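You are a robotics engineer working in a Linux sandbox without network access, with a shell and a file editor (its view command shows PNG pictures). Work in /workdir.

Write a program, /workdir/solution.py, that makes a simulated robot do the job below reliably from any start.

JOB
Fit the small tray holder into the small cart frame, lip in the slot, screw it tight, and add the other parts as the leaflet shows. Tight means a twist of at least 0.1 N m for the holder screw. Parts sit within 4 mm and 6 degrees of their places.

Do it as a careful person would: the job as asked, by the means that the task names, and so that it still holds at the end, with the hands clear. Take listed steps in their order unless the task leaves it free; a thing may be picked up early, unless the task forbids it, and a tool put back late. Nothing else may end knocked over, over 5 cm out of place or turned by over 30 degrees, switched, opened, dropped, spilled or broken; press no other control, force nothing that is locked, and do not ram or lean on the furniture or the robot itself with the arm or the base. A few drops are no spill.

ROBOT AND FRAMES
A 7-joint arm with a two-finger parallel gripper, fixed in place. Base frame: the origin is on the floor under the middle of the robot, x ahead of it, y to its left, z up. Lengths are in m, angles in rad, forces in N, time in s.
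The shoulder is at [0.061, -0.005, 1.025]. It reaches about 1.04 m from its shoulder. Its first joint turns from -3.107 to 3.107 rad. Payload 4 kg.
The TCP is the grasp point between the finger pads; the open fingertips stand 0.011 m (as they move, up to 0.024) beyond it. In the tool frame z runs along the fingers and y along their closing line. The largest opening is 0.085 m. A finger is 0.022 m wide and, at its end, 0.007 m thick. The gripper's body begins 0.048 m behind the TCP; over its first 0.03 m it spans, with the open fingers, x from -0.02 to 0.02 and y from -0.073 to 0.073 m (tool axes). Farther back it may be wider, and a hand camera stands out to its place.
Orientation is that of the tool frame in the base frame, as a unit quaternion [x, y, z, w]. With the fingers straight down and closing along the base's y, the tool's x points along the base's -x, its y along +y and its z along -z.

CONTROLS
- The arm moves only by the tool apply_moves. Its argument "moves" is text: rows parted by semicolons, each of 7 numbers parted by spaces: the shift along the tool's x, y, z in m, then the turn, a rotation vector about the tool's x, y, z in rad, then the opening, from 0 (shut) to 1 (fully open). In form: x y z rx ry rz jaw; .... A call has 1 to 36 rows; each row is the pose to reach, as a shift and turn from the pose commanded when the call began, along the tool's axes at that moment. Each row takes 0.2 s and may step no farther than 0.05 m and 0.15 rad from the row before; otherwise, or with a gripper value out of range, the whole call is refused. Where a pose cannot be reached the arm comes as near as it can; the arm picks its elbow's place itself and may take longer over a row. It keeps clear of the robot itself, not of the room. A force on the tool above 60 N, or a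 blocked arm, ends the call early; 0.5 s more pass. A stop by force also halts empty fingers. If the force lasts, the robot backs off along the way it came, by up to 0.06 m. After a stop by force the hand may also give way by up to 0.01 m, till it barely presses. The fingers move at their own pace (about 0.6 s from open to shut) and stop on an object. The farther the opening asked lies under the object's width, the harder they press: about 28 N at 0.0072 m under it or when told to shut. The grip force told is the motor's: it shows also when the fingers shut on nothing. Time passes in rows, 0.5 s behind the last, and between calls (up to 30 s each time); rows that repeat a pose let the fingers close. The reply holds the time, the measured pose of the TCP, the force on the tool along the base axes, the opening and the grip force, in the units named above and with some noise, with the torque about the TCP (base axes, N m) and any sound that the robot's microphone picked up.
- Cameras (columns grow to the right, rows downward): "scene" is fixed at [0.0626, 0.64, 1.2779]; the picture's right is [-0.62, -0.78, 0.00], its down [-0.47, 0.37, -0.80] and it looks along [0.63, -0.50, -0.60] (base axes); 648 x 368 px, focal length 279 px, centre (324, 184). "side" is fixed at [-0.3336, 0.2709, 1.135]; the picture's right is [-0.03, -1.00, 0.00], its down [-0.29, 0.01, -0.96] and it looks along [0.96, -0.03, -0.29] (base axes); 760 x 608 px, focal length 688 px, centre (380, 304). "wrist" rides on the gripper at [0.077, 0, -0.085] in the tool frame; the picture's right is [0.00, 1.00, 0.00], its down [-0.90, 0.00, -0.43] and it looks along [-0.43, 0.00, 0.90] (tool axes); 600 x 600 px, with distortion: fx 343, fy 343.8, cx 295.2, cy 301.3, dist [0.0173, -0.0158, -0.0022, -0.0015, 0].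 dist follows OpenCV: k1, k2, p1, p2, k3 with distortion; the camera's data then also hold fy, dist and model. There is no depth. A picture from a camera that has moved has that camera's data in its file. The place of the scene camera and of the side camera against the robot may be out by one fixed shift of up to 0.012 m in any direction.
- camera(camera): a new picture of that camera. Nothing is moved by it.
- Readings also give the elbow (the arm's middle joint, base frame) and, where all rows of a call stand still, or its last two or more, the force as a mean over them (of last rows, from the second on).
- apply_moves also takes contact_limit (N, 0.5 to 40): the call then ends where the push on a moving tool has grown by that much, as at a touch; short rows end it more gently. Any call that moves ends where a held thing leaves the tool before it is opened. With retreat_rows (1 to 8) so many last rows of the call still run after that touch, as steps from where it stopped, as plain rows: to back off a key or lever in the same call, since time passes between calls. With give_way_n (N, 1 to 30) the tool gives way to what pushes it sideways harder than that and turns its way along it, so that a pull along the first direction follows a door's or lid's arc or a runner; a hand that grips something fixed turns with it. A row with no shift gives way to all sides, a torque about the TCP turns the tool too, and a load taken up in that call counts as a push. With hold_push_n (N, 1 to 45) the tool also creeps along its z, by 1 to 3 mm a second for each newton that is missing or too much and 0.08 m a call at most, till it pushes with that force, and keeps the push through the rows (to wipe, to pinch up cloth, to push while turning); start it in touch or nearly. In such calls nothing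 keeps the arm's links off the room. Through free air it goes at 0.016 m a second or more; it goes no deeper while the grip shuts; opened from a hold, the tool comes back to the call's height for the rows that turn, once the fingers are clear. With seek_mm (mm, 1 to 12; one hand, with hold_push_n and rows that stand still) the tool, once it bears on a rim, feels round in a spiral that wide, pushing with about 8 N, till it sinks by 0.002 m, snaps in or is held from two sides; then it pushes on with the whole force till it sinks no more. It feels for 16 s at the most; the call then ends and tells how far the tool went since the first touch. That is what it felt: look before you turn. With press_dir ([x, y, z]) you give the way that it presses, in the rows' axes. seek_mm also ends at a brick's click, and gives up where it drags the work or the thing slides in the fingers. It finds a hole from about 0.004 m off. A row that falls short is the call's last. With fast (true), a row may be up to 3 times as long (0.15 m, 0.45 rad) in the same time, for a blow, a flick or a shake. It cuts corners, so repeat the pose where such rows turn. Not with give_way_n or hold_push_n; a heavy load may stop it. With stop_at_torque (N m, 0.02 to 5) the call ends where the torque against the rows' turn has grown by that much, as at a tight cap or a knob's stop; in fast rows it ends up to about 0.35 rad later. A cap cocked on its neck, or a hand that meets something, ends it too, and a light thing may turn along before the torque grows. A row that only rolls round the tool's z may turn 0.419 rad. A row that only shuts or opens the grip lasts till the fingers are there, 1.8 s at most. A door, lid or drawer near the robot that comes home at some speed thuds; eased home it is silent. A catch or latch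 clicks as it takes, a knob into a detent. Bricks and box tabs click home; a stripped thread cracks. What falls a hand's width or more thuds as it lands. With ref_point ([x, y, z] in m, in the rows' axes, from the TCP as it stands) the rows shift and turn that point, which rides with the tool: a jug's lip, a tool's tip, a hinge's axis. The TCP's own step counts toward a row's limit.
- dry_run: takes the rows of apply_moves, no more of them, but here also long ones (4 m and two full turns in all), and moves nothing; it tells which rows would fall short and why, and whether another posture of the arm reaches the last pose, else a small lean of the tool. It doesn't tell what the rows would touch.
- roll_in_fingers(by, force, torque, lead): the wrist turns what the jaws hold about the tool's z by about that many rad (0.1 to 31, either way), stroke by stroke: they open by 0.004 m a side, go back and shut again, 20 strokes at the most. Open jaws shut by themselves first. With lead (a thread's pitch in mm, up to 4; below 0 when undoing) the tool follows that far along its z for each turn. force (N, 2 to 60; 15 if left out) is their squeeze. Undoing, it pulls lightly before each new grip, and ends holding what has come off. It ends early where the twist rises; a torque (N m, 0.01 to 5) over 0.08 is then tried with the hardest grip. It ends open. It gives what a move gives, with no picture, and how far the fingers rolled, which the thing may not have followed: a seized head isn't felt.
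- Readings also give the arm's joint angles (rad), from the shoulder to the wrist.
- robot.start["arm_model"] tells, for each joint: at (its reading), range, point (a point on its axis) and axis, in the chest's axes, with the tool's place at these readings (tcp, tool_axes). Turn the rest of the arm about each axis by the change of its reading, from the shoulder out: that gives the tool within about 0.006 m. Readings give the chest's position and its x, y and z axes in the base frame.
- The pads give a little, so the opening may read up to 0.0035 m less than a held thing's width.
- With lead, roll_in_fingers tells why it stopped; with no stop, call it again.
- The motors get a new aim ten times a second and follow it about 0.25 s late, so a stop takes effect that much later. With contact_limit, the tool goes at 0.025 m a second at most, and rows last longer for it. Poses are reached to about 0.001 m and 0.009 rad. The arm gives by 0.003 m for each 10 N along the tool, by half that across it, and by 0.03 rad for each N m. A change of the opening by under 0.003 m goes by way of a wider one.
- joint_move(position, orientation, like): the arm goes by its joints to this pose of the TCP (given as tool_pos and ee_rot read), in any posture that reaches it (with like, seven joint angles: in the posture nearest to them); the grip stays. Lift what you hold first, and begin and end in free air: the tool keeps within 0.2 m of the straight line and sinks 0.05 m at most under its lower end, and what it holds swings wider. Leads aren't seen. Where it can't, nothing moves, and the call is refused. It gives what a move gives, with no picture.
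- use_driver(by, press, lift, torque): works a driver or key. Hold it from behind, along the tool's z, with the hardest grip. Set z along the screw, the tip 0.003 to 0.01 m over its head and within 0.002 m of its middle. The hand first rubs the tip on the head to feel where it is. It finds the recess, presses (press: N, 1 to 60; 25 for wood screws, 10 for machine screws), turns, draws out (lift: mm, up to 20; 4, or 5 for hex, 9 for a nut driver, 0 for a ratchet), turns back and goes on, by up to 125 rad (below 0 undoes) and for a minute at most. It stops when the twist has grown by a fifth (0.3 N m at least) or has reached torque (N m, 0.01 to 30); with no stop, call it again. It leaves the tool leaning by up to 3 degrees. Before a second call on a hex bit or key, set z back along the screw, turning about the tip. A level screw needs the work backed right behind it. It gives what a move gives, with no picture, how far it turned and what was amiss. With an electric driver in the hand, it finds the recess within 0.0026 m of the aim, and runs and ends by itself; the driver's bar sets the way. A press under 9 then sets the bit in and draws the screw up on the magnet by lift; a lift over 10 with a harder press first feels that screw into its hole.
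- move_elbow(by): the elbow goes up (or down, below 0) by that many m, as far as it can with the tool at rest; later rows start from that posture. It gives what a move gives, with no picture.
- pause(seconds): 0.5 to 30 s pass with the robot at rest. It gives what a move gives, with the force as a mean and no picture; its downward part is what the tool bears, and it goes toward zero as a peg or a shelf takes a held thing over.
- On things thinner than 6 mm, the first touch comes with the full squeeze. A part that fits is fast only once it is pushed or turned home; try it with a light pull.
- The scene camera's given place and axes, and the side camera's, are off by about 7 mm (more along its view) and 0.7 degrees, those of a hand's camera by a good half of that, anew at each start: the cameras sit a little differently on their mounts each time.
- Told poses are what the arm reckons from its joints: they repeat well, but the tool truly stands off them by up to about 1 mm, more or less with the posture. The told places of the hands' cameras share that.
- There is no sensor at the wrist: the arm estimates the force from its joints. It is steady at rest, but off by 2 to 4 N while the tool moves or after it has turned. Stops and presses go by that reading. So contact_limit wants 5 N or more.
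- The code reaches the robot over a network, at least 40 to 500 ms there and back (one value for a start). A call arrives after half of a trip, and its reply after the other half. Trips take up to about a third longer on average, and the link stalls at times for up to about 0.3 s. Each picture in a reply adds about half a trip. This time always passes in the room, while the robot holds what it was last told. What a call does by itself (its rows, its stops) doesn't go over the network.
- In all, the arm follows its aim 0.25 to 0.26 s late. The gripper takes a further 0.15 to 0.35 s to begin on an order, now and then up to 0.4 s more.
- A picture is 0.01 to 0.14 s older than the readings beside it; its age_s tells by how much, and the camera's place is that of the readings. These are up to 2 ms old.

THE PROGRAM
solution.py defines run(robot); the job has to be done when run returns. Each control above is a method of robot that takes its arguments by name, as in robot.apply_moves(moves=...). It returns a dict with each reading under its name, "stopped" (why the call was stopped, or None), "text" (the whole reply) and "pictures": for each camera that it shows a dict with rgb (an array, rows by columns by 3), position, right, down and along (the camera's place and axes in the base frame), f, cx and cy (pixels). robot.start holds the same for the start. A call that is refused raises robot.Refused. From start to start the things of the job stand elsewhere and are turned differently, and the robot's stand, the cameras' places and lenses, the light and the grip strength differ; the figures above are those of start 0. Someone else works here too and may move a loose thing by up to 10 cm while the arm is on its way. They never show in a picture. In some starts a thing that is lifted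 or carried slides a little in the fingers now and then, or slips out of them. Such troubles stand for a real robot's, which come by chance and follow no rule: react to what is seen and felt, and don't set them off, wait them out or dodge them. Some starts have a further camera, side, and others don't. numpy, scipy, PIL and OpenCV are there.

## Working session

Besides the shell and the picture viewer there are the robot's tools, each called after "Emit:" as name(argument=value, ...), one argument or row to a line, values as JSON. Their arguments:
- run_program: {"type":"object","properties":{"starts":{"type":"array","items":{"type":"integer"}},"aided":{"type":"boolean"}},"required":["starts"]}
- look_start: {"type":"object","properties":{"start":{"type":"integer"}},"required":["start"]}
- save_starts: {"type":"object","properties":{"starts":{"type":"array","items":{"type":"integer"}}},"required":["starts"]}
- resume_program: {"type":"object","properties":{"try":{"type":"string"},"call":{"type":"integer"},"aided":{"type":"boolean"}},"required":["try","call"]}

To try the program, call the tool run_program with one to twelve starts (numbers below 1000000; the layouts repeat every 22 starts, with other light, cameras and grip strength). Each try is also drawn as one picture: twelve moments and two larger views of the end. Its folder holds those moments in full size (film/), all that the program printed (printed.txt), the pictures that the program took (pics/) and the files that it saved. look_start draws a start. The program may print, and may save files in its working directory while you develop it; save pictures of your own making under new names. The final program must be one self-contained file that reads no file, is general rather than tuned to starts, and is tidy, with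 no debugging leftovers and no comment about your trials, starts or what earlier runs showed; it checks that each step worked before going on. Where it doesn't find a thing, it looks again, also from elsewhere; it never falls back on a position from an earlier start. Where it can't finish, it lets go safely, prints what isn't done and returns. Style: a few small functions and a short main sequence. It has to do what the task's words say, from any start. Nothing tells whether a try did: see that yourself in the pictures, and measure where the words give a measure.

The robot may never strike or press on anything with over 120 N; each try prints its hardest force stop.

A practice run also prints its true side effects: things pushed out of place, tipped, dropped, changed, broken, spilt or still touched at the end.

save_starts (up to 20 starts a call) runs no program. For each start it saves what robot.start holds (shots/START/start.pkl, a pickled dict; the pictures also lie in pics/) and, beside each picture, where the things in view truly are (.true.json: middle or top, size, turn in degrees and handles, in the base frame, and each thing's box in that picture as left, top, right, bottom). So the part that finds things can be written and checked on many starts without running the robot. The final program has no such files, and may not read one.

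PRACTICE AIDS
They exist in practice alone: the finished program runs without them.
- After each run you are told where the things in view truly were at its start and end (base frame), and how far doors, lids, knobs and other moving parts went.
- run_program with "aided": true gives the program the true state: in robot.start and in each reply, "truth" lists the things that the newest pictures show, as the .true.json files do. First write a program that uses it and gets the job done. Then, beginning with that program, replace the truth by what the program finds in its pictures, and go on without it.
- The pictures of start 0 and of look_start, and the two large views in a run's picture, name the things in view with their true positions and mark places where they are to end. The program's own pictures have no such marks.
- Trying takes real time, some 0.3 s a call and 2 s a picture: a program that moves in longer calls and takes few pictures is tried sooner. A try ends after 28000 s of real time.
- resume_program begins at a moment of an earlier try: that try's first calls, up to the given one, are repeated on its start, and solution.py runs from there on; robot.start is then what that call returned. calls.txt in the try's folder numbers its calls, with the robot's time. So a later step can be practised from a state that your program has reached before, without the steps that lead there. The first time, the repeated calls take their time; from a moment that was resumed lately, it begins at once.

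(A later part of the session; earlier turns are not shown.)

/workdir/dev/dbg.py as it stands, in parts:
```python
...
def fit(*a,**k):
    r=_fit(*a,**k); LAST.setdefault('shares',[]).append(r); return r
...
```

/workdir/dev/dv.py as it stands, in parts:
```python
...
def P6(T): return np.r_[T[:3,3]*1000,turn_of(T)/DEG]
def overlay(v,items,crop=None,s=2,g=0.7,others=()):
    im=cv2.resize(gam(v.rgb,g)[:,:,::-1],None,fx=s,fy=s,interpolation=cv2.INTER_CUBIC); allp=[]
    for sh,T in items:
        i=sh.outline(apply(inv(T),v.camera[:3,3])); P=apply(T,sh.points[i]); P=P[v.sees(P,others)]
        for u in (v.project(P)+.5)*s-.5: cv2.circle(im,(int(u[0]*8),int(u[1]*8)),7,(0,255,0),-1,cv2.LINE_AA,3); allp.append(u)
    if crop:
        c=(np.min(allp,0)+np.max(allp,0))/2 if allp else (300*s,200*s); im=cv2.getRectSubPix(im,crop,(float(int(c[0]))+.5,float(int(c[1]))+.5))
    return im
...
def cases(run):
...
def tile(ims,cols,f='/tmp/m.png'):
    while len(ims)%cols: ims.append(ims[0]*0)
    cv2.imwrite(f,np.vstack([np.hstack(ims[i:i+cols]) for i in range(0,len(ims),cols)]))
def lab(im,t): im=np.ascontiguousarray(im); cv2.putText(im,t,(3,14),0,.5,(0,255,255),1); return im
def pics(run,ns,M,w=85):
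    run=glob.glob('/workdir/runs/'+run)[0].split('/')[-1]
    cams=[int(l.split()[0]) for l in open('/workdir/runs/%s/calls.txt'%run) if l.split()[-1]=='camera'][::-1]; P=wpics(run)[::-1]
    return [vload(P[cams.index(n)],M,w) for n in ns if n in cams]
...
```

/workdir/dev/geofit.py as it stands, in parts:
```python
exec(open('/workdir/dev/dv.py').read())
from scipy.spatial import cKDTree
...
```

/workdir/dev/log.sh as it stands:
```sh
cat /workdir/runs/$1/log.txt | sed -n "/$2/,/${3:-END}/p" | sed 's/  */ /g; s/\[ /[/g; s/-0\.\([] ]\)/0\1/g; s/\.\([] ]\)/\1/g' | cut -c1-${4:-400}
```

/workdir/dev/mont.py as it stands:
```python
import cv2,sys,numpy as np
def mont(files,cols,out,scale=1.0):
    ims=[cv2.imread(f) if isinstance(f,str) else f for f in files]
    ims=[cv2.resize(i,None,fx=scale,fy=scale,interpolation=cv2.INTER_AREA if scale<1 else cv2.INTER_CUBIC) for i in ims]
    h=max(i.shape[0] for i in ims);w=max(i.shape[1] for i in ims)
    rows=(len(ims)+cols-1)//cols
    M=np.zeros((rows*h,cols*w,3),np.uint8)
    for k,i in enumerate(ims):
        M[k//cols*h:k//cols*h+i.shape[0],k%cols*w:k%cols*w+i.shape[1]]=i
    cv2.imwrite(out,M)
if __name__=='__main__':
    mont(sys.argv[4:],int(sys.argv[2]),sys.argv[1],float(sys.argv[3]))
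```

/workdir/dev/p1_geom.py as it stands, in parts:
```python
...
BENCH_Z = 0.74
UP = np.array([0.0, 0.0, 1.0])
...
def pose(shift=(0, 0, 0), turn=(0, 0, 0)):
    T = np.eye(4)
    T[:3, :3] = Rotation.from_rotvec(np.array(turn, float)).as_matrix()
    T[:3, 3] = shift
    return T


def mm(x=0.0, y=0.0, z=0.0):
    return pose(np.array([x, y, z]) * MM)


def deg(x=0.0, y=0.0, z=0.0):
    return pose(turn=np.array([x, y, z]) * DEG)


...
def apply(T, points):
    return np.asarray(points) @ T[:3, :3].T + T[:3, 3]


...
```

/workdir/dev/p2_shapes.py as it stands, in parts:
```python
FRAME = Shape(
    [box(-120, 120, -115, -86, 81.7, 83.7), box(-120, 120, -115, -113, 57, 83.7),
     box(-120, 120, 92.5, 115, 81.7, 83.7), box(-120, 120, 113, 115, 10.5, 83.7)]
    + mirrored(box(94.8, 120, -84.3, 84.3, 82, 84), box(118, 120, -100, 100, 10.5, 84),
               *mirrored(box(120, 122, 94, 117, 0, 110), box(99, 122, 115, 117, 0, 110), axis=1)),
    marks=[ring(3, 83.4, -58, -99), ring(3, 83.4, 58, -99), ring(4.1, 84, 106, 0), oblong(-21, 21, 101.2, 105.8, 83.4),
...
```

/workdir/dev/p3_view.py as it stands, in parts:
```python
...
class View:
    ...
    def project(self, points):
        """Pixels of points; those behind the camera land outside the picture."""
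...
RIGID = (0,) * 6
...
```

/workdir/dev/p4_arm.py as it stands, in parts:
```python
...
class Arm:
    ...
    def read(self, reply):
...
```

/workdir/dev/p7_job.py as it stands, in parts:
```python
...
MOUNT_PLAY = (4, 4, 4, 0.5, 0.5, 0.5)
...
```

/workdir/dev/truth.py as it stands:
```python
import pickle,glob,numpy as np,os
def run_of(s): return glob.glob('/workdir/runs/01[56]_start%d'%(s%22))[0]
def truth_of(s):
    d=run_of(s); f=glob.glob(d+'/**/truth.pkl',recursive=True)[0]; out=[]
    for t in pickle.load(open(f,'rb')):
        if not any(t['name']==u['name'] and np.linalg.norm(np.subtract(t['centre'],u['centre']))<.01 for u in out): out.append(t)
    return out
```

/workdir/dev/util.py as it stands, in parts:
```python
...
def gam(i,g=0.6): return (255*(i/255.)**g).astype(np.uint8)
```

View /tmp/m.png

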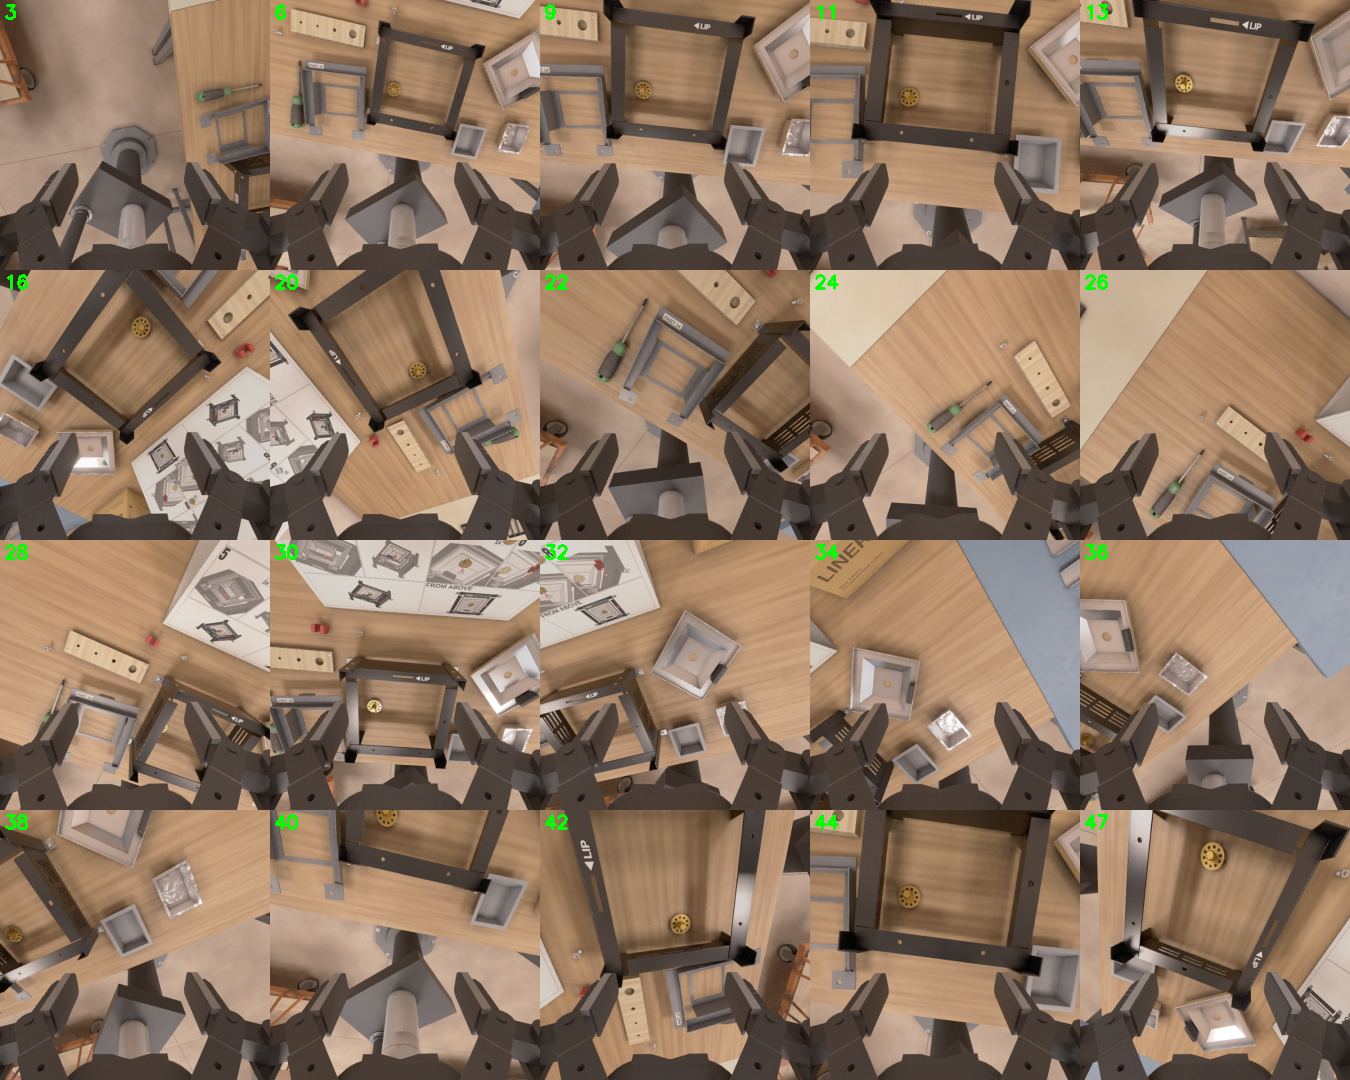

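```bash
cd /workdir; grep " F " runs/029_start14/printed.txt; cat > /tmp/c.py <<'E'
exec(open('/workdir/dev/dv.py').read())
M=np.eye(4); V=pics('042_start14',[9,11,13,16,20,22,24,26,28,30,32,34,36,38,40],M)
T,s=fit(FRAME,mm(444.6,-294,740)@deg(z=-135),V[:1],play=(15,15,5,0,0,5),reach=16); print(P6(T),s); T=pose((BENCH_Z-T[2,3])*UP)@T
for k in (2,3,4,5,5,5,15,15,15):
    T,s=fit(FRAME,T,V[:k],reach=16 if k<15 else 8,mount_play=MOUNT_PLAY); print(k,P6(T),P6(M),'%.2f'%s,[round(fit(FRAME,T,[v],play=RIGID,reach=2)[1],2) for v in V[:5]].__repr__().replace('np.float64',''))
tile([overlay(v,[(FRAME,T)],s=1)[:400] for v in V[1:5]],2)
E
python /tmp/c.py
```

```text
 F [ 440.2 -307.8  740.    -0.    -0.  -135. ] M [ 1.7  0.7 -4.2  0.   0.   0.5]
[ 441.13 -305.1   735.21   -0.     -0.   -134.49] 0.9351415094339622
2 [ 444.85 -302.21  740.     -0.     -0.   -134.62] [-4.74 -0.65 -4.95 -0.1  -0.02  0.14] 0.91 [(0.93), (0.9), (0.91), (0.05), (0.17)]
3 [ 452.76 -291.92  740.     -0.     -0.   -135.22] [-18.08  -0.09  -4.72  -0.05  -0.14   0.72] 0.93 [(0.93), (0.91), (0.96), (0.06), (0.03)]
4 [ 444.76 -294.04  740.     -0.     -0.   -135.55] [-10.31   5.71  -2.86   0.14  -0.42   0.96] 0.77 [(0.93), (0.69), (0.84), (0.62), (0.06)]
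5 [ 444.75 -293.85  740.     -0.     -0.   -135.54] [-10.5    5.93  -2.86   0.16  -0.42   0.95] 0.63 [(0.93), (0.69), (0.83), (0.61), (0.06)]
5 [ 444.75 -293.85  740.     -0.     -0.   -135.54] [-10.51   5.93  -2.86   0.16  -0.42   0.95] 0.63 [(0.93), (0.7), (0.83), (0.62), (0.06)]
5 [ 444.75 -293.84  740.     -0.     -0.   -135.54] [-10.5    5.96  -2.86   0.16  -0.42   0.96] 0.63 [(0.93), (0.72), (0.83), (0.62), (0.06)]
15 [ 444.59 -294.11  740.     -0.     -0.   -134.59] [-9.15  6.17 -2.74  0.22 -0.29  0.02] 0.56 [(0.93), (0.71), (0.86), (0.61), (0.06)]
15 [ 444.46 -294.42  740.     -0.     -0.   -134.09] [-9.18  5.79 -3.09  0.13 -0.11 -0.42] 0.52 [(0.93), (0.72), (0.84), (0.58), (0.06)]
15 [ 444.34 -294.55  740.     -0.     -0.   -133.95] [-9.32  5.76 -3.18  0.12 -0.03 -0.54] 0.53 [(0.92), (0.71), (0.84), (0.56), (0.05)]
```

View /tmp/m.png

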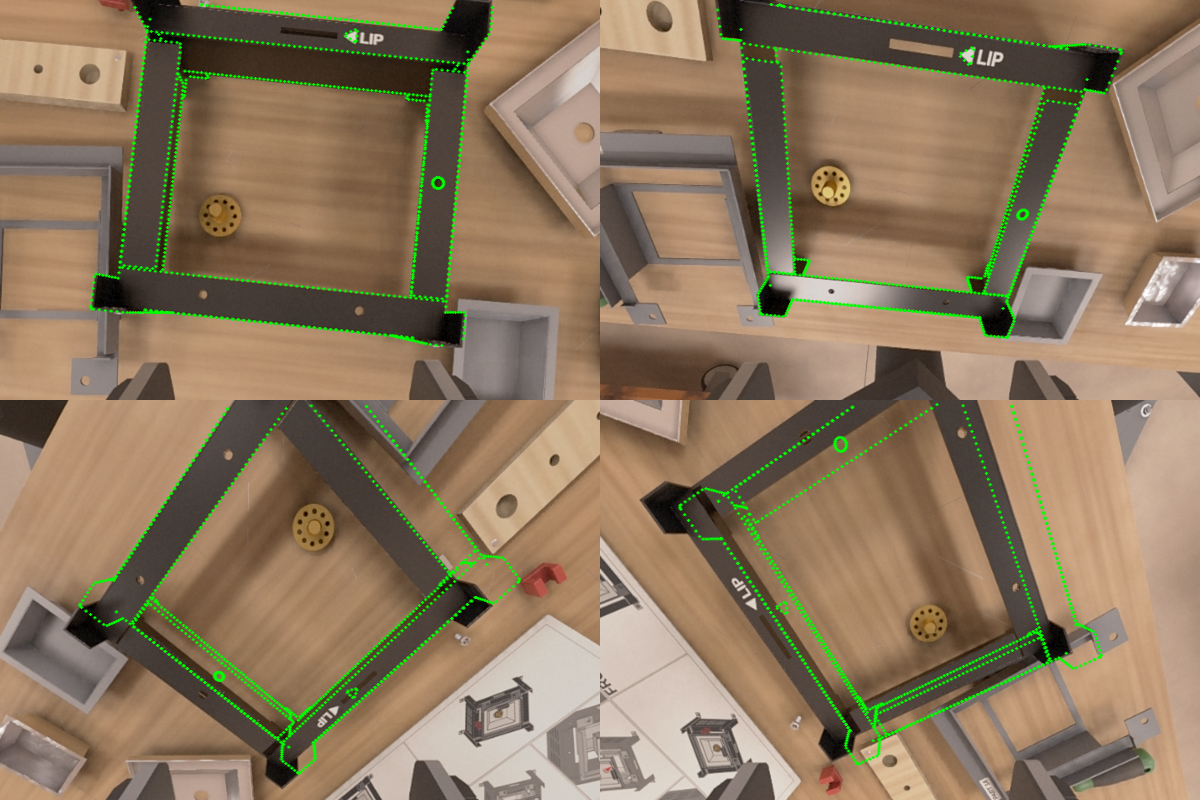

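```bash
cd /workdir; python - <<'E'
exec(open('/workdir/dev/dv.py').read())
C={c.n:c for c in cases('042_start10') if 'screw' in c.name}
ims=[]
for n in (81,85,89,91,102):
    c=C[n]; v=c.view(); u=v.project(apply(c.T,c.shape.middle)); ims.append(lab(cv2.resize(cv2.getRectSubPix(gam(v.rgb,.7)[:,:,::-1].copy(),(100,100),tuple(map(float,u.round()))),(300,300),interpolation=cv2.INTER_CUBIC),str(n)))
for n in (81,85,89,91,102):
    c=C[n]; v=c.view(); ims.append(overlay(v,[(c.shape,c.T)],(300,300),s=3))
tile(ims,5)
E
```

```text
(no output)
```

View /tmp/m.png

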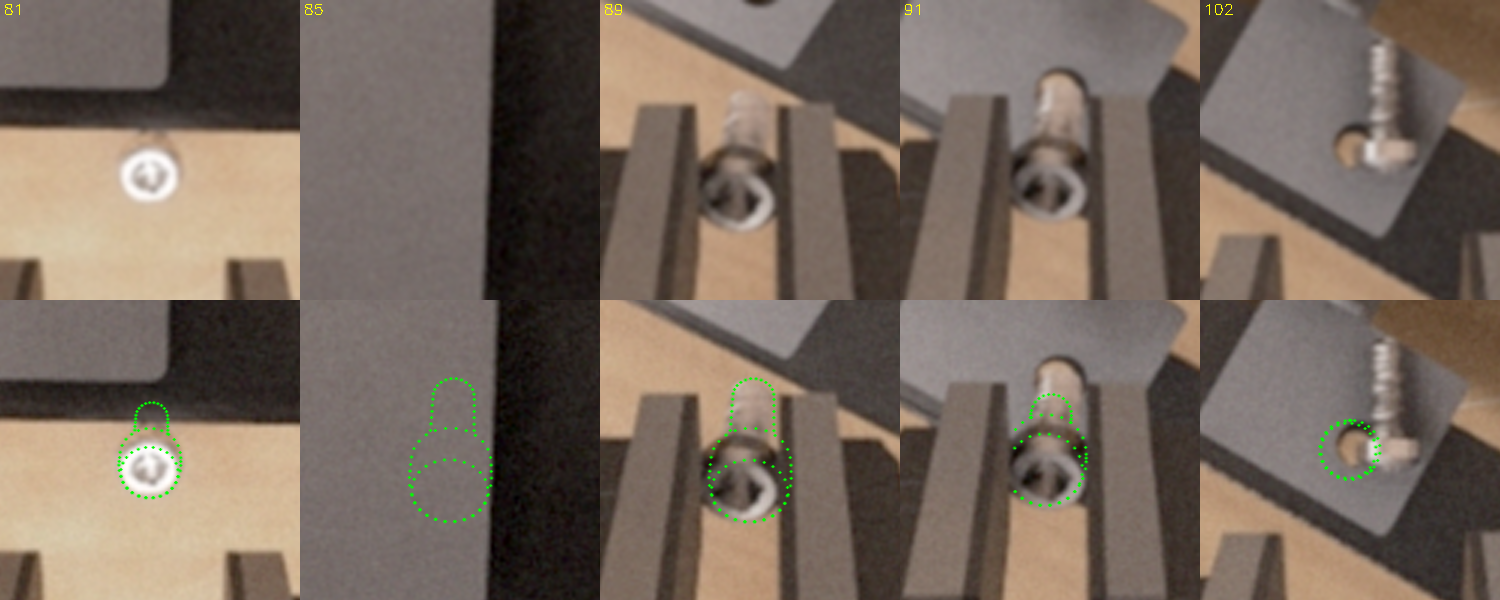

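```bash
cd /workdir; for s in 21 0 19; do echo "#### $s"; sh dev/log.sh 042_start$s "== hang" "not to be" 170 | grep -v "move_elbow\|match\|holder" ; done
```

```text
#### 21
== hang in the cup @295 t=965 cpu=33
 @295 pick grease cup [181.8 -142.8 0 ] y157 t0.0 roll/lean [-61 0 0] w 48
 @299 confirm grease cup 0.86 moved [0.8 0.3 0 0 0 0 ] [181 -142.8 0 ] y157 t0.0 TRUE d[0.1 0.3 0 ] t0
 @303 confirm grease cup 0.40 moved [1.1 0 0 0 0 0 ] [181 -142.8 0 ] y157 t0.0 TRUE d[-0.6 -0.4 2 ] t0
 w 56.1 f 0.0
 @305 place [0.4 1 20.8] y-180 t0.3 roll/lean [-62 0 0]
 @307 hold grease cup w56.1 ['0.26', '0.85', '0.56', '0.44', '0.31'] [0.3 0 0.1 0 0.2 0 ] USED [0.3 0.8 1.6 -0.3 0 -0.3] TRUE d[0 0 -0.1] t1
 @309 hold grease cup w56.1 ['0.78', '0.96', '0.35', '0.44', '0.46'] [0.4 -0.1 0.2 0 0.1 0.1] USED [0.8 0.1 0 0.2 0.1 0.5] TRUE d[0.4 0.1 -0.4] t0
 release at [0.2 1 20.9] y180 t0.2
 @314 confirm grease cup 0.62 moved [-3.3 -1.5 2.6 0.2 1.9 0 ] [3 2.1 23.5] y-180 t1.9 TRUE d[-1.9 -1.1 -2.4] t0
 @315 FAULT the grease cup does not sit as it should
 @321 SEEK grease cup [1.6 1.2 19.6] y180 t0.8
 @321 pick grease cup [1.6 1.2 19.6] y180 t0.8 roll/lean [-62 0 1] w 48
 @325 confirm grease cup 0.67 moved [0.5 0.5 0 0 0 0.2] [1.1 0.7 19.6] y180 t0.8 TRUE d[-0.2 0.2 1.4] t0
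 @329 confirm grease cup 0.32 moved [1.6 1.6 0 0 0 -0.2] [1.1 0.7 19.6] y180 t0.8 TRUE d[-0.2 0.2 2.4] t0
 w 55.7 f 0.0
 @331 place [-0.3 0.6 20.8] y-180 t0.3 roll/lean [-62 0 0]
 @333 hold grease cup w55.7 ['0.16', '0.72', '0.60', '0.28', '0.36'] [0.2 -0.1 0.1 0 0.2 0.1] USED [-2.1 0.7 1.6 -0.7 3 -0.8] TRUE d[-2.1 1 0.9] t1
 @335 hold grease cup w55.7 ['0.67', '0.67', '0.68', '0.22', '0.55'] [0 0.1 -0.1 0 0 0 ] TRUE d[-1.9 0.8 1.4] t3
 release at [0.1 0.9 21.3] y-180 t0.6
 @340 confirm grease cup 0.61 moved [-1.5 -0.9 1.8 0.7 1.3 1.2] [1.2 1.5 22.6] y-179 t1.4 TRUE d[-1.6 -0.7 -1.6] t0
== lay in the foil insert @341 t=1049 cpu=35
 @341 pick foil insert [330.3 -168.5 0 ] y18 t0.0 roll/lean [-10 0 0] w 43
 @344 confirm foil insert 0.83 moved [-0.7 -0.4 0 0 0 0.1] [329.8 -169 0 ] y18 t0.0 TRUE d[-0.9 0.6 -0.5] t0
 @348 confirm foil insert 0.53 moved [-0.6 -0.3 0 0 0 0.1] [329.3 -169.5 0 ] y19 t0.0 TRUE d[0.3 0.3 1.5] t0
 w 48.0 f 0.0
 @350 place [-0.3 0.6 22.3] y-0 t0.3 roll/lean [-62 0 0]
 @352 hold foil insert w48.0 ['0.52', '0.95', '0.62', '0.19', '0.38'] [0.1 0.1 0.1 0 0.1 0 ] USED [1 -0.4 1.7 0.2 0.2 -0.1] TRUE d[-0.5 0.8 0 ] t0
 @354 hold foil insert w48.0 ['0.86', '0.86', '0.76', '0.17', '0.28'] [-0.1 0 0.1 0 -0.1 0 ] TRUE d[0 1 0.2] t0
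 release at [-0.2 0.2 22.5] y-0 t0.5
 @359 confirm foil insert 0.31 moved [-2.4 -2.5 0.1 -0.3 1.9 0.9] [-0.3 0.6 22.3] y-0 t0.3 TRUE d[-0.5 0.4 45.2] t0
 @360 FAULT the foil insert does not sit as it should
 @458 FAULT the foil insert is not to be seen
#### 0
== hang in the cup @296 t=1043 cpu=36
 @296 pick grease cup [237.7 -117.3 0 ] y175 t0.0 roll/lean [-56 0 0] w 48
 @300 confirm grease cup 0.98 moved [0.7 -0.6 0 0 0 -0.2] [237.1 -116.6 0 ] y174 t0.0 TRUE d[2.2 -0.7 0 ] t0
 @304 confirm grease cup 0.41 moved [0.9 0.1 0 0 0 0 ] [237.1 -116.6 0 ] y174 t0.0 TRUE d[1.5 0 2 ] t0
 w 56.4 f 0.0
 @306 place [-1.7 0 20.4] y180 t0.2 roll/lean [-79 0 0]
 @308 hold grease cup w56.4 ['0.34', '0.85', '0.68', '0.38', '0.28'] [0.3 0 0.2 0 0.1 0 ] USED [-0.6 0.3 2.4 0.2 0.9 -0.1] TRUE d[1.9 0.3 -1.2] t0
 @310 hold grease cup w56.4 ['0.83', '0.95', '0.68', '0.41', '0.54'] [0.2 0 0 0 0 0.1] TRUE d[1.2 0.5 -0.9] t1
 release at [-1.8 1.5 21.5] y180 t0.3
 @315 confirm grease cup 0.76 moved [0.1 -0.8 0.9 0.4 1 0.5] [-2.2 1.6 21.3] y-180 t1.1 TRUE d[1.4 -0.1 -0.3] t0
== lay in the foil insert @316 t=1085 cpu=37
 @316 pick foil insert [408.3 -30 0 ] y143 t0.0 roll/lean [-81 0 10] w 43
 @319 confirm foil insert 0.94 moved [0.1 -0.2 0 0 0 0 ] [408.3 -29.8 0 ] y143 t0.0 TRUE d[1.5 -0.7 -0.5] t0
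 @323 confirm foil insert 0.80 moved [0.4 0.2 0 0 0 0 ] [407.9 -29.7 0 ] y143 t0.0 TRUE d[1.9 -0.8 1.5] t0
 w 49.5 f 0.1
 @325 place [-2.1 0.8 21.9] y180 t0.2 roll/lean [-79 0 10]
 @327 hold foil insert w49.5 ['0.83', '0.88', '0.73', '0.51', '0.28'] [-0.1 0.1 0.1 0 -0.1 -0.1] TRUE d[2.2 0 1 ] t0
 @329 hold foil insert w49.5 ['0.77', '0.92', '0.75', '0.48', '0.65'] [0.1 0 0.2 0 0 0 ] USED [0.2 -0.1 1 0.1 -0.3 0 ] TRUE d[1.7 -0.3 -0.2] t0
 release at [-2.1 1.1 22.6] y180 t0.3
 @334 confirm foil insert 0.23 moved [3.6 2.9 0.7 -0.1 -2.7 0.6] [-2 0.8 21.9] y180 t0.2 TRUE d[-6.8 0.1 44.6] t0
 @335 FAULT the foil insert does not sit as it should
 @341 SEEK foil insert [-3.7 2.5 21.2] y180 t0.2
 @341 pick foil insert [-3.7 2.5 21.2] y180 t0.2 roll/lean [-79 0 0] w 43
 @345 confirm foil insert 0.78 moved [0.3 -0.7 0 0 0 0 ] [-4 3.2 21.2] y180 t0.2 TRUE d[1.5 -0.1 1.3] t0
 @349 confirm foil insert 0.45 moved [0.7 -0.9 0 0 0 0.4] [-4 3.2 21.2] y180 t0.2 TRUE d[1.5 -0.1 2.3] t0
 w 48.3 f 0.0
 @351 place [-2 0.8 21.9] y180 t0.2 roll/lean [-79 0 0]
 @353 hold foil insert w48.3 ['0.14', '0.97', '0.72', '0.29', '0.35'] [0.1 0.1 0.1 0 0.1 -0.1] USED [0.3 0.1 2.4 0.2 0 0.5] TRUE d[1.7 0.1 0.1] t0
 @355 hold foil insert w48.3 ['0.93', '0.92', '0.76', '0.27', '0.43'] [-0.1 0 0 0 0 0 ] TRUE d[1.6 -0.3 0.3] t0
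 release at [-1.5 1.2 22.4] y180 t0.4
 @360 confirm foil insert 0.34 moved [2.5 1.7 0.1 -0.1 -0.9 0.3] [-1.9 1.1 21.9] y180 t0.2 TRUE d[1.6 -0.2 46.6] t0
 @361 FAULT the foil insert does not sit as it should
 @460 FAULT the foil insert is not to be seen
#### 19
== hang in the cup @273 t=977 cpu=31
 @273 pick grease cup [234.8 -73 0 ] y48 t0.0 roll/lean [6 0 0] w 48
 @276 confirm grease cup 0.81 moved [-0.1 0 0 0 0 -0.1] [234.7 -73.1 0 ] y48 t0.0 TRUE d[0.6 1 0 ] t0
 @280 confirm grease cup 0.45 moved [-1.8 -0.5 0 0 0 0.3] [234.7 -73.1 0 ] y48 t0.0 TRUE d[0.6 0 2 ] t0
 w 56.0 f 0.1
 @282 place [0 0.9 20.6] y0 t0.2 roll/lean [-64 0 0]
 @284 hold grease cup w56.0 ['0.08', '0.87', '0.46', '0.38', '0.35'] [0 0 0 0 0 0] USED [-1.1 -1.2 2 0.2 0 -0.2] TRUE d[1.4 0.7 -0.3] t0
 @286 hold grease cup w56.0 ['0.93', '0.94', '0.64', '0.32', '0.22'] [-0.1 -0.1 0 0 -0.1 0.1] TRUE d[1 1.3 -0.2] t0
 release at [0.9 1.6 20.7] y-0 t0.5
 @291 confirm grease cup 0.67 moved [1.8 1.3 2 -0.5 -1.6 0 ] [1.8 2.2 22.5] y0 t1.9 TRUE d[0 -0.5 -1.5] t0
== lay in the foil insert @292 t=1015 cpu=31
 @292 pick foil insert [444.5 -132.7 0 ] y144 t0.0 roll/lean [25 0 20] w 63
 @295 confirm foil insert 0.92 moved [-0.3 0.5 0 0 0 0.1] [444.5 -133.3 0 ] y144 t0.0 TRUE d[0.9 1.2 -0.5] t0
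 @299 confirm foil insert 0.87 moved [-0.2 0.6 0 0 0 0.4] [444.3 -133.8 0 ] y144 t0.0 TRUE d[1.1 1.8 1.5] t0
 w 65.5 f 0.1
 @301 place [484.5 -132.6 0 ] y114 t0.0 roll/lean [-4 0 20]
 @303 hold foil insert w66.1 ['0.90', '0.93', '0.60', '0.47', '0.88'] [-0.1 -0.1 0 0.1 0 0 ] TRUE d[1.1 0.8 0.7] t1
 @305 hold foil insert w66.1 ['0.92', '0.95', '0.61', '0.50', '0.95'] [0 -0.2 -0.1 0.1 0 0.1] TRUE d[1.4 0.9 0.7] t1
 release at [484.1 -132.6 -0.3] y114 t0.3
 @310 confirm foil insert 0.10 moved [2.1 0.3 0 0 0 1 ] [484.5 -132.6 0 ] y114 t0.0 TRUE d[-12.1 -5.4 42.5] t0
 @311 FAULT the foil insert does not sit as it should
 @312 apply_moves [173.4 -292 330 ] [1.7, -1.0, -0.7] 0.0851 {'heard': 'thud'}
 @421 FAULT the foil insert is not to be seen
```

```bash
cd /workdir && wc -l dev/p*.py dev/dbg.py && cat dev/p1_geom.py dev/p2_shapes.py
```

```text
  172 dev/p1_geom.py
   39 dev/p2_shapes.py
  178 dev/p3_view.py
  169 dev/p4_arm.py
   86 dev/p5_things.py
  132 dev/p6_plan.py
  329 dev/p7_job.py
   26 dev/p8_main.py
   87 dev/dbg.py
 1218 total
"""Assemble the grease catcher: holder, two screws, cup, foil, tray, strainer, clip."""
from collections import namedtuple
from contextlib import suppress
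from dataclasses import dataclass
from functools import lru_cache
from itertools import islice, product

import cv2
import numpy as np
from scipy.spatial import ConvexHull
from scipy.spatial.transform import Rotation

MM = 0.001
DEG = np.pi / 180
BENCH_Z = 0.74
UP = np.array([0.0, 0.0, 1.0])
SHOULDER = np.array([0.061, -0.005, 1.025])
UPPER_ARM, FOREARM, HAND_LENGTH = 0.4208, 0.3143, 0.3095


# ---------------------------------------------------------------- poses (4 x 4)

def pose(shift=(0, 0, 0), turn=(0, 0, 0)):
    T = np.eye(4)
    T[:3, :3] = Rotation.from_rotvec(np.array(turn, float)).as_matrix()
    T[:3, 3] = shift
    return T


def mm(x=0.0, y=0.0, z=0.0):
    return pose(np.array([x, y, z]) * MM)


def deg(x=0.0, y=0.0, z=0.0):
    return pose(turn=np.array([x, y, z]) * DEG)


def inv(T):
    return np.linalg.inv(T)


def apply(T, points):
    return np.asarray(points) @ T[:3, :3].T + T[:3, 3]


def turn_of(T):
    return Rotation.from_matrix(T[:3, :3]).as_rotvec()


def norm(v):
    return np.linalg.norm(v, axis=-1)


def unit(v):
    return v / np.maximum(norm(v), 1e-12)[..., None]


def wrap(angle):
    return (angle + np.pi) % (2 * np.pi) - np.pi


def upright(T):
    return T[2, 2] > 0.95


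def close(A, B, shift, turn):
    """Whether two poses agree within so many mm and degrees."""
    return norm((A - B)[:3, 3]) < shift * MM and norm(turn_of(inv(A) @ B)) < turn * DEG


# ---------------------------------------------------------------- shapes (drawn in mm)

def oblong(x0, x1, y0, y1, z):
    return [(x0, y0, z), (x1, y0, z), (x1, y1, z), (x0, y1, z)]


def box(x0, x1, y0, y1, z0, z1):
    return oblong(x0, x1, y0, y1, z0) + oblong(x0, x1, y0, y1, z1)


def rim(x, y, z):
    return oblong(-x, x, -y, y, z)


def ring(r, z, x=0.0, y=0.0):
    return [(x + r * np.cos(a), y + r * np.sin(a), z) for a in np.arange(24) * 15 * DEG]


def handle(*sections):
    """Rounded squares, each given by its half width and height."""
    return [(0.92 * r * x / k, 0.99 * r * y / k, z) for r, z in sections for x, y, _ in ring(1, 0)
            for k in [np.linalg.norm((x, y), 2.9)]]


def mirrored(*solids, axis=0):
    return list(solids) + [np.array(s) * (1 - 2 * np.eye(3)[axis]) for s in solids]


def pan(x0, y0, x1, y1, z):
    """A floor and four walls that slope outward."""
    return ([box(-x0, x0, -y0, y0, 0, 1)] + mirrored(oblong(x0 - 1, x0, -y0, y0, 0) + oblong(x1 - 1, x1, -y1, y1, z))
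            + mirrored(oblong(-x0, x0, y0 - 1, y0, 0) + oblong(-x1, x1, y1 - 1, y1, z), axis=1))


def flange(x0, y0, x1, y1, z0, z1):
    return mirrored(box(x0, x1, -y1, y1, z0, z1)) + mirrored(box(-x0, x0, y0, y1, z0, z1), axis=1)


def hull_edges(hull):
    """The edges of a convex hull, each with the normals of its two faces."""
    normals = hull.equations[:, :3]
    for i, neighbours in enumerate(hull.neighbors):
        for k, j in enumerate(neighbours):
            if i < j and normals[i] @ normals[j] < 0.9999:
                a, b = hull.points[np.delete(hull.simplices[i], k)]
                yield a, b, normals[i], normals[j]


class Shape:
    """Convex solids. Pictures show the outline of `solids`, and `marks`, but not of `faint` solids."""

    def __init__(self, solids=(), marks=(), faint=(), step=4.0):
        hulls = [ConvexHull(np.array(s, float) * MM) for s in list(solids) + list(faint)]
        self.planes = [np.unique(h.equations.round(7), axis=0) for h in hulls]
        self.bounds = [(h.min_bound[:, None], h.max_bound[:, None]) for h in hulls]
        rows = []
        for i, hull in enumerate(hulls):
            found = np.vstack([self.sample(*edge, step) for edge in hull_edges(hull)])
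            points, _, a, b = np.hsplit(found, 4)
            seam = np.minimum(self.distance(points + (4 * a - b) * 5e-5), self.distance(points + (4 * b - a) * 5e-5))
            found[(seam < 0) | (i >= len(solids)), 6:] = 0
            rows.append(found)
        self.solids = [np.vstack([hull.points, found[:, :3]]) for hull, found in zip(hulls, rows)]
        for mark in marks:
            mark = np.array(mark, float) * MM
            rows += [self.sample(a, b, UP, -UP, step) for a, b in zip(mark, np.roll(mark, -1, 0))]
        self.points, self.tangents, self.face_a, self.face_b = np.hsplit(np.vstack(rows), 4)
        self.middle = (self.points.min(0) + self.points.max(0)) / 2
        self.radius = norm(self.points - self.middle).max()

    @staticmethod
    def sample(a, b, face_a, face_b, step):
        n = max(1, round(norm(b - a) / (step * MM)))
        points = a + (b - a) * (np.arange(n)[:, None] + 0.5) / n
        return np.hstack([points, np.tile(np.r_[unit(b - a), face_a, face_b], (n, 1))])

    def distance(self, points):
        """How far each point is outside the shape, at the least."""
        return np.min([(p[:, :3] @ points.T + p[:, 3:]).max(0) for p in self.planes], axis=0)

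    def cuts(self, starts, ends, margin):
        """Which of the lines from starts to ends come within a margin of the shape."""
        cut = np.zeros(len(starts), bool)
        low, high = np.minimum(starts.T, ends.T, order="C") - margin, np.maximum(starts.T, ends.T, order="C") + margin
        for p, (least, most) in zip(self.planes, self.bounds):
            near = np.flatnonzero(((low < most) & (high > least)).all(0))
            if len(near):
                slope = p[:, :3] @ (ends[near] - starts[near]).T + 1e-12
                meets = (margin - p[:, :3] @ starts[near].T - p[:, 3:]) / slope
                cut[near] |= np.where(slope < 0, meets, 0).max(0, initial=0) < np.where(slope > 0, meets, 1).min(0, initial=1)
        return cut

    def hides(self, points, eye):
        return self.cuts(points, points + 0.9 * (eye - points), -0.1 * MM)

    def outline(self, eye):
        """Indices of the points that show as an edge from the eye."""
        sight = eye - self.points
        index = np.flatnonzero((sight * self.face_a).sum(1) * (sight * self.face_b).sum(1) < 0)
        return index[~self.hides(self.points[index], eye)]


FRAME = Shape(
    [box(-120, 120, -115, -86, 81.7, 83.7), box(-120, 120, -115, -113, 57, 83.7),
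     box(-120, 120, 92.5, 115, 81.7, 83.7), box(-120, 120, 113, 115, 10.5, 83.7)]
    + mirrored(box(94.8, 120, -84.3, 84.3, 82, 84), box(118, 120, -100, 100, 10.5, 84),
               *mirrored(box(120, 122, 94, 117, 0, 110), box(99, 122, 115, 117, 0, 110), axis=1)),
    marks=[ring(3, 83.4, -58, -99), ring(3, 83.4, 58, -99), ring(4.1, 84, 106, 0), oblong(-21, 21, 101.2, 105.8, 83.4),
           [(26, 103.5, 83.7), (35.7, 109, 83.7), (35.7, 98, 83.7)]],
    faint=mirrored(*mirrored(box(122, 144, 94, 114, 0, 5), axis=1)))
HOLDER = Shape(
    [box(-85, 85, 78.3, 104.2, 37.7, 39.4), box(-85, 85, 78.3, 80, 37.7, 52.6)]
    + mirrored(box(-65.5, 65.5, 40.2, 48, 0, 1.5), axis=1)
    + mirrored(box(83.5, 85, -74, 80, 37.7, 57.3), box(65.5, 85, -80.7, 80, 37.7, 39.4),
               box(46.3, 85, -111.2, -80.7, 37.7, 39.4), box(68.4, 83, -79.5, -78, 37.7, 46),
               box(64, 65.5, -48, 48, 0, 39.4), box(50.5, 65.5, -48, 48, 0, 1.5)),
    marks=[ring(4, 39.2, -58, -99.2), ring(4, 39.2, 58, -99.2), oblong(-72.5, -32, 86.4, 98.5, 39.4)],
    faint=[box(-19, 19, 102.7, 104.2, 26, 38)])
CUP = Shape(flange(46.8, 36.8, 55, 45, 28.3, 30), faint=pan(40.7, 31.5, 48, 38, 28.3))
FOIL = Shape(marks=[rim(48.5, 38.5, 33), rim(42.7, 32.7, 33)],
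             faint=flange(42.7, 32.7, 48.5, 38.5, 32, 33) + pan(38.3, 28.3, 43.7, 33.7, 32))
TRAY = Shape([box(-23.2, 23.2, -73.2, -62.8, 22, 45.3)],
             marks=[rim(81, 76, 31), rim(60.7, 57.6, 21.9), rim(38, 36, 2.2), ring(10.3, 2.2)],
             faint=pan(39, 37, 61.7, 58.6, 21) + flange(60.7, 57.6, 81, 76, 20.5, 21.9) + flange(80, 75, 81, 76, 21, 31))
SCREW = Shape([ring(5, 16) + ring(5, 20) + ring(4.6, 21.9), ring(2.3, 0) + ring(2.85, 0.8) + ring(2.85, 16)],
              marks=[ring(4.6, 22)], step=1.5)
STRAINER = Shape([ring(20, 7) + ring(20, 9), ring(6.6, 9) + ring(6.6, 27) + ring(5.8, 28)],
                 faint=[ring(8, 0) + ring(8, 7)], step=2)
CLIP = Shape([box(-8.7, 8.7, -13.7, 13.7, 8.6, 17), ring(3.3, 0) + ring(3.3, 8.6)]
             + mirrored(box(-8.7, 8.7, 8, 13.7, 17, 34.5), box(-8.7, 8.7, 5, 13.7, 29.3, 34.5), axis=1), step=2)
BLOCK = Shape(marks=[rim(100.3, 26.3, 14), ring(9.8, 14, 68), ring(4.2, 14, 18), ring(3, 14, -28), ring(3, 14, -72)],
              faint=[box(-100, 100, -26, 26, 0, 14)])
DRIVER = Shape([ring(0.5, 0) + ring(2.5, 3) + ring(2.5, 103), handle((8, 103), (12, 105.5), (12.6, 110), (12.2, 127)),
                handle((12.2, 127), (14.2, 135), (15.8, 147), (16.3, 165), (16.3, 188), (15.7, 197), (12.6, 201.5), (6, 204.3))],
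               marks=[ring(2.7, 15), handle((12.4, 127)), handle((16.5, 187.8))], step=3)
LEAFLET = Shape(marks=[[(-210, 0, 1), (210, 0, 1), (210, 134, 265), (-210, 134, 265)]],
                faint=[oblong(-210, 210, 0, 200, 0) + oblong(-210, 210, 135, 140, 265)], step=10)
SURROUNDS = Shape(faint=mirrored(box(596, 900, -500, 450, -2, 0))
                  + [box(-600, 600, -500, -242, -2, 0), box(-900, 900, 455, 700, 0, 900), box(332, 850, 302, 455, 0, 150)], step=30)
```

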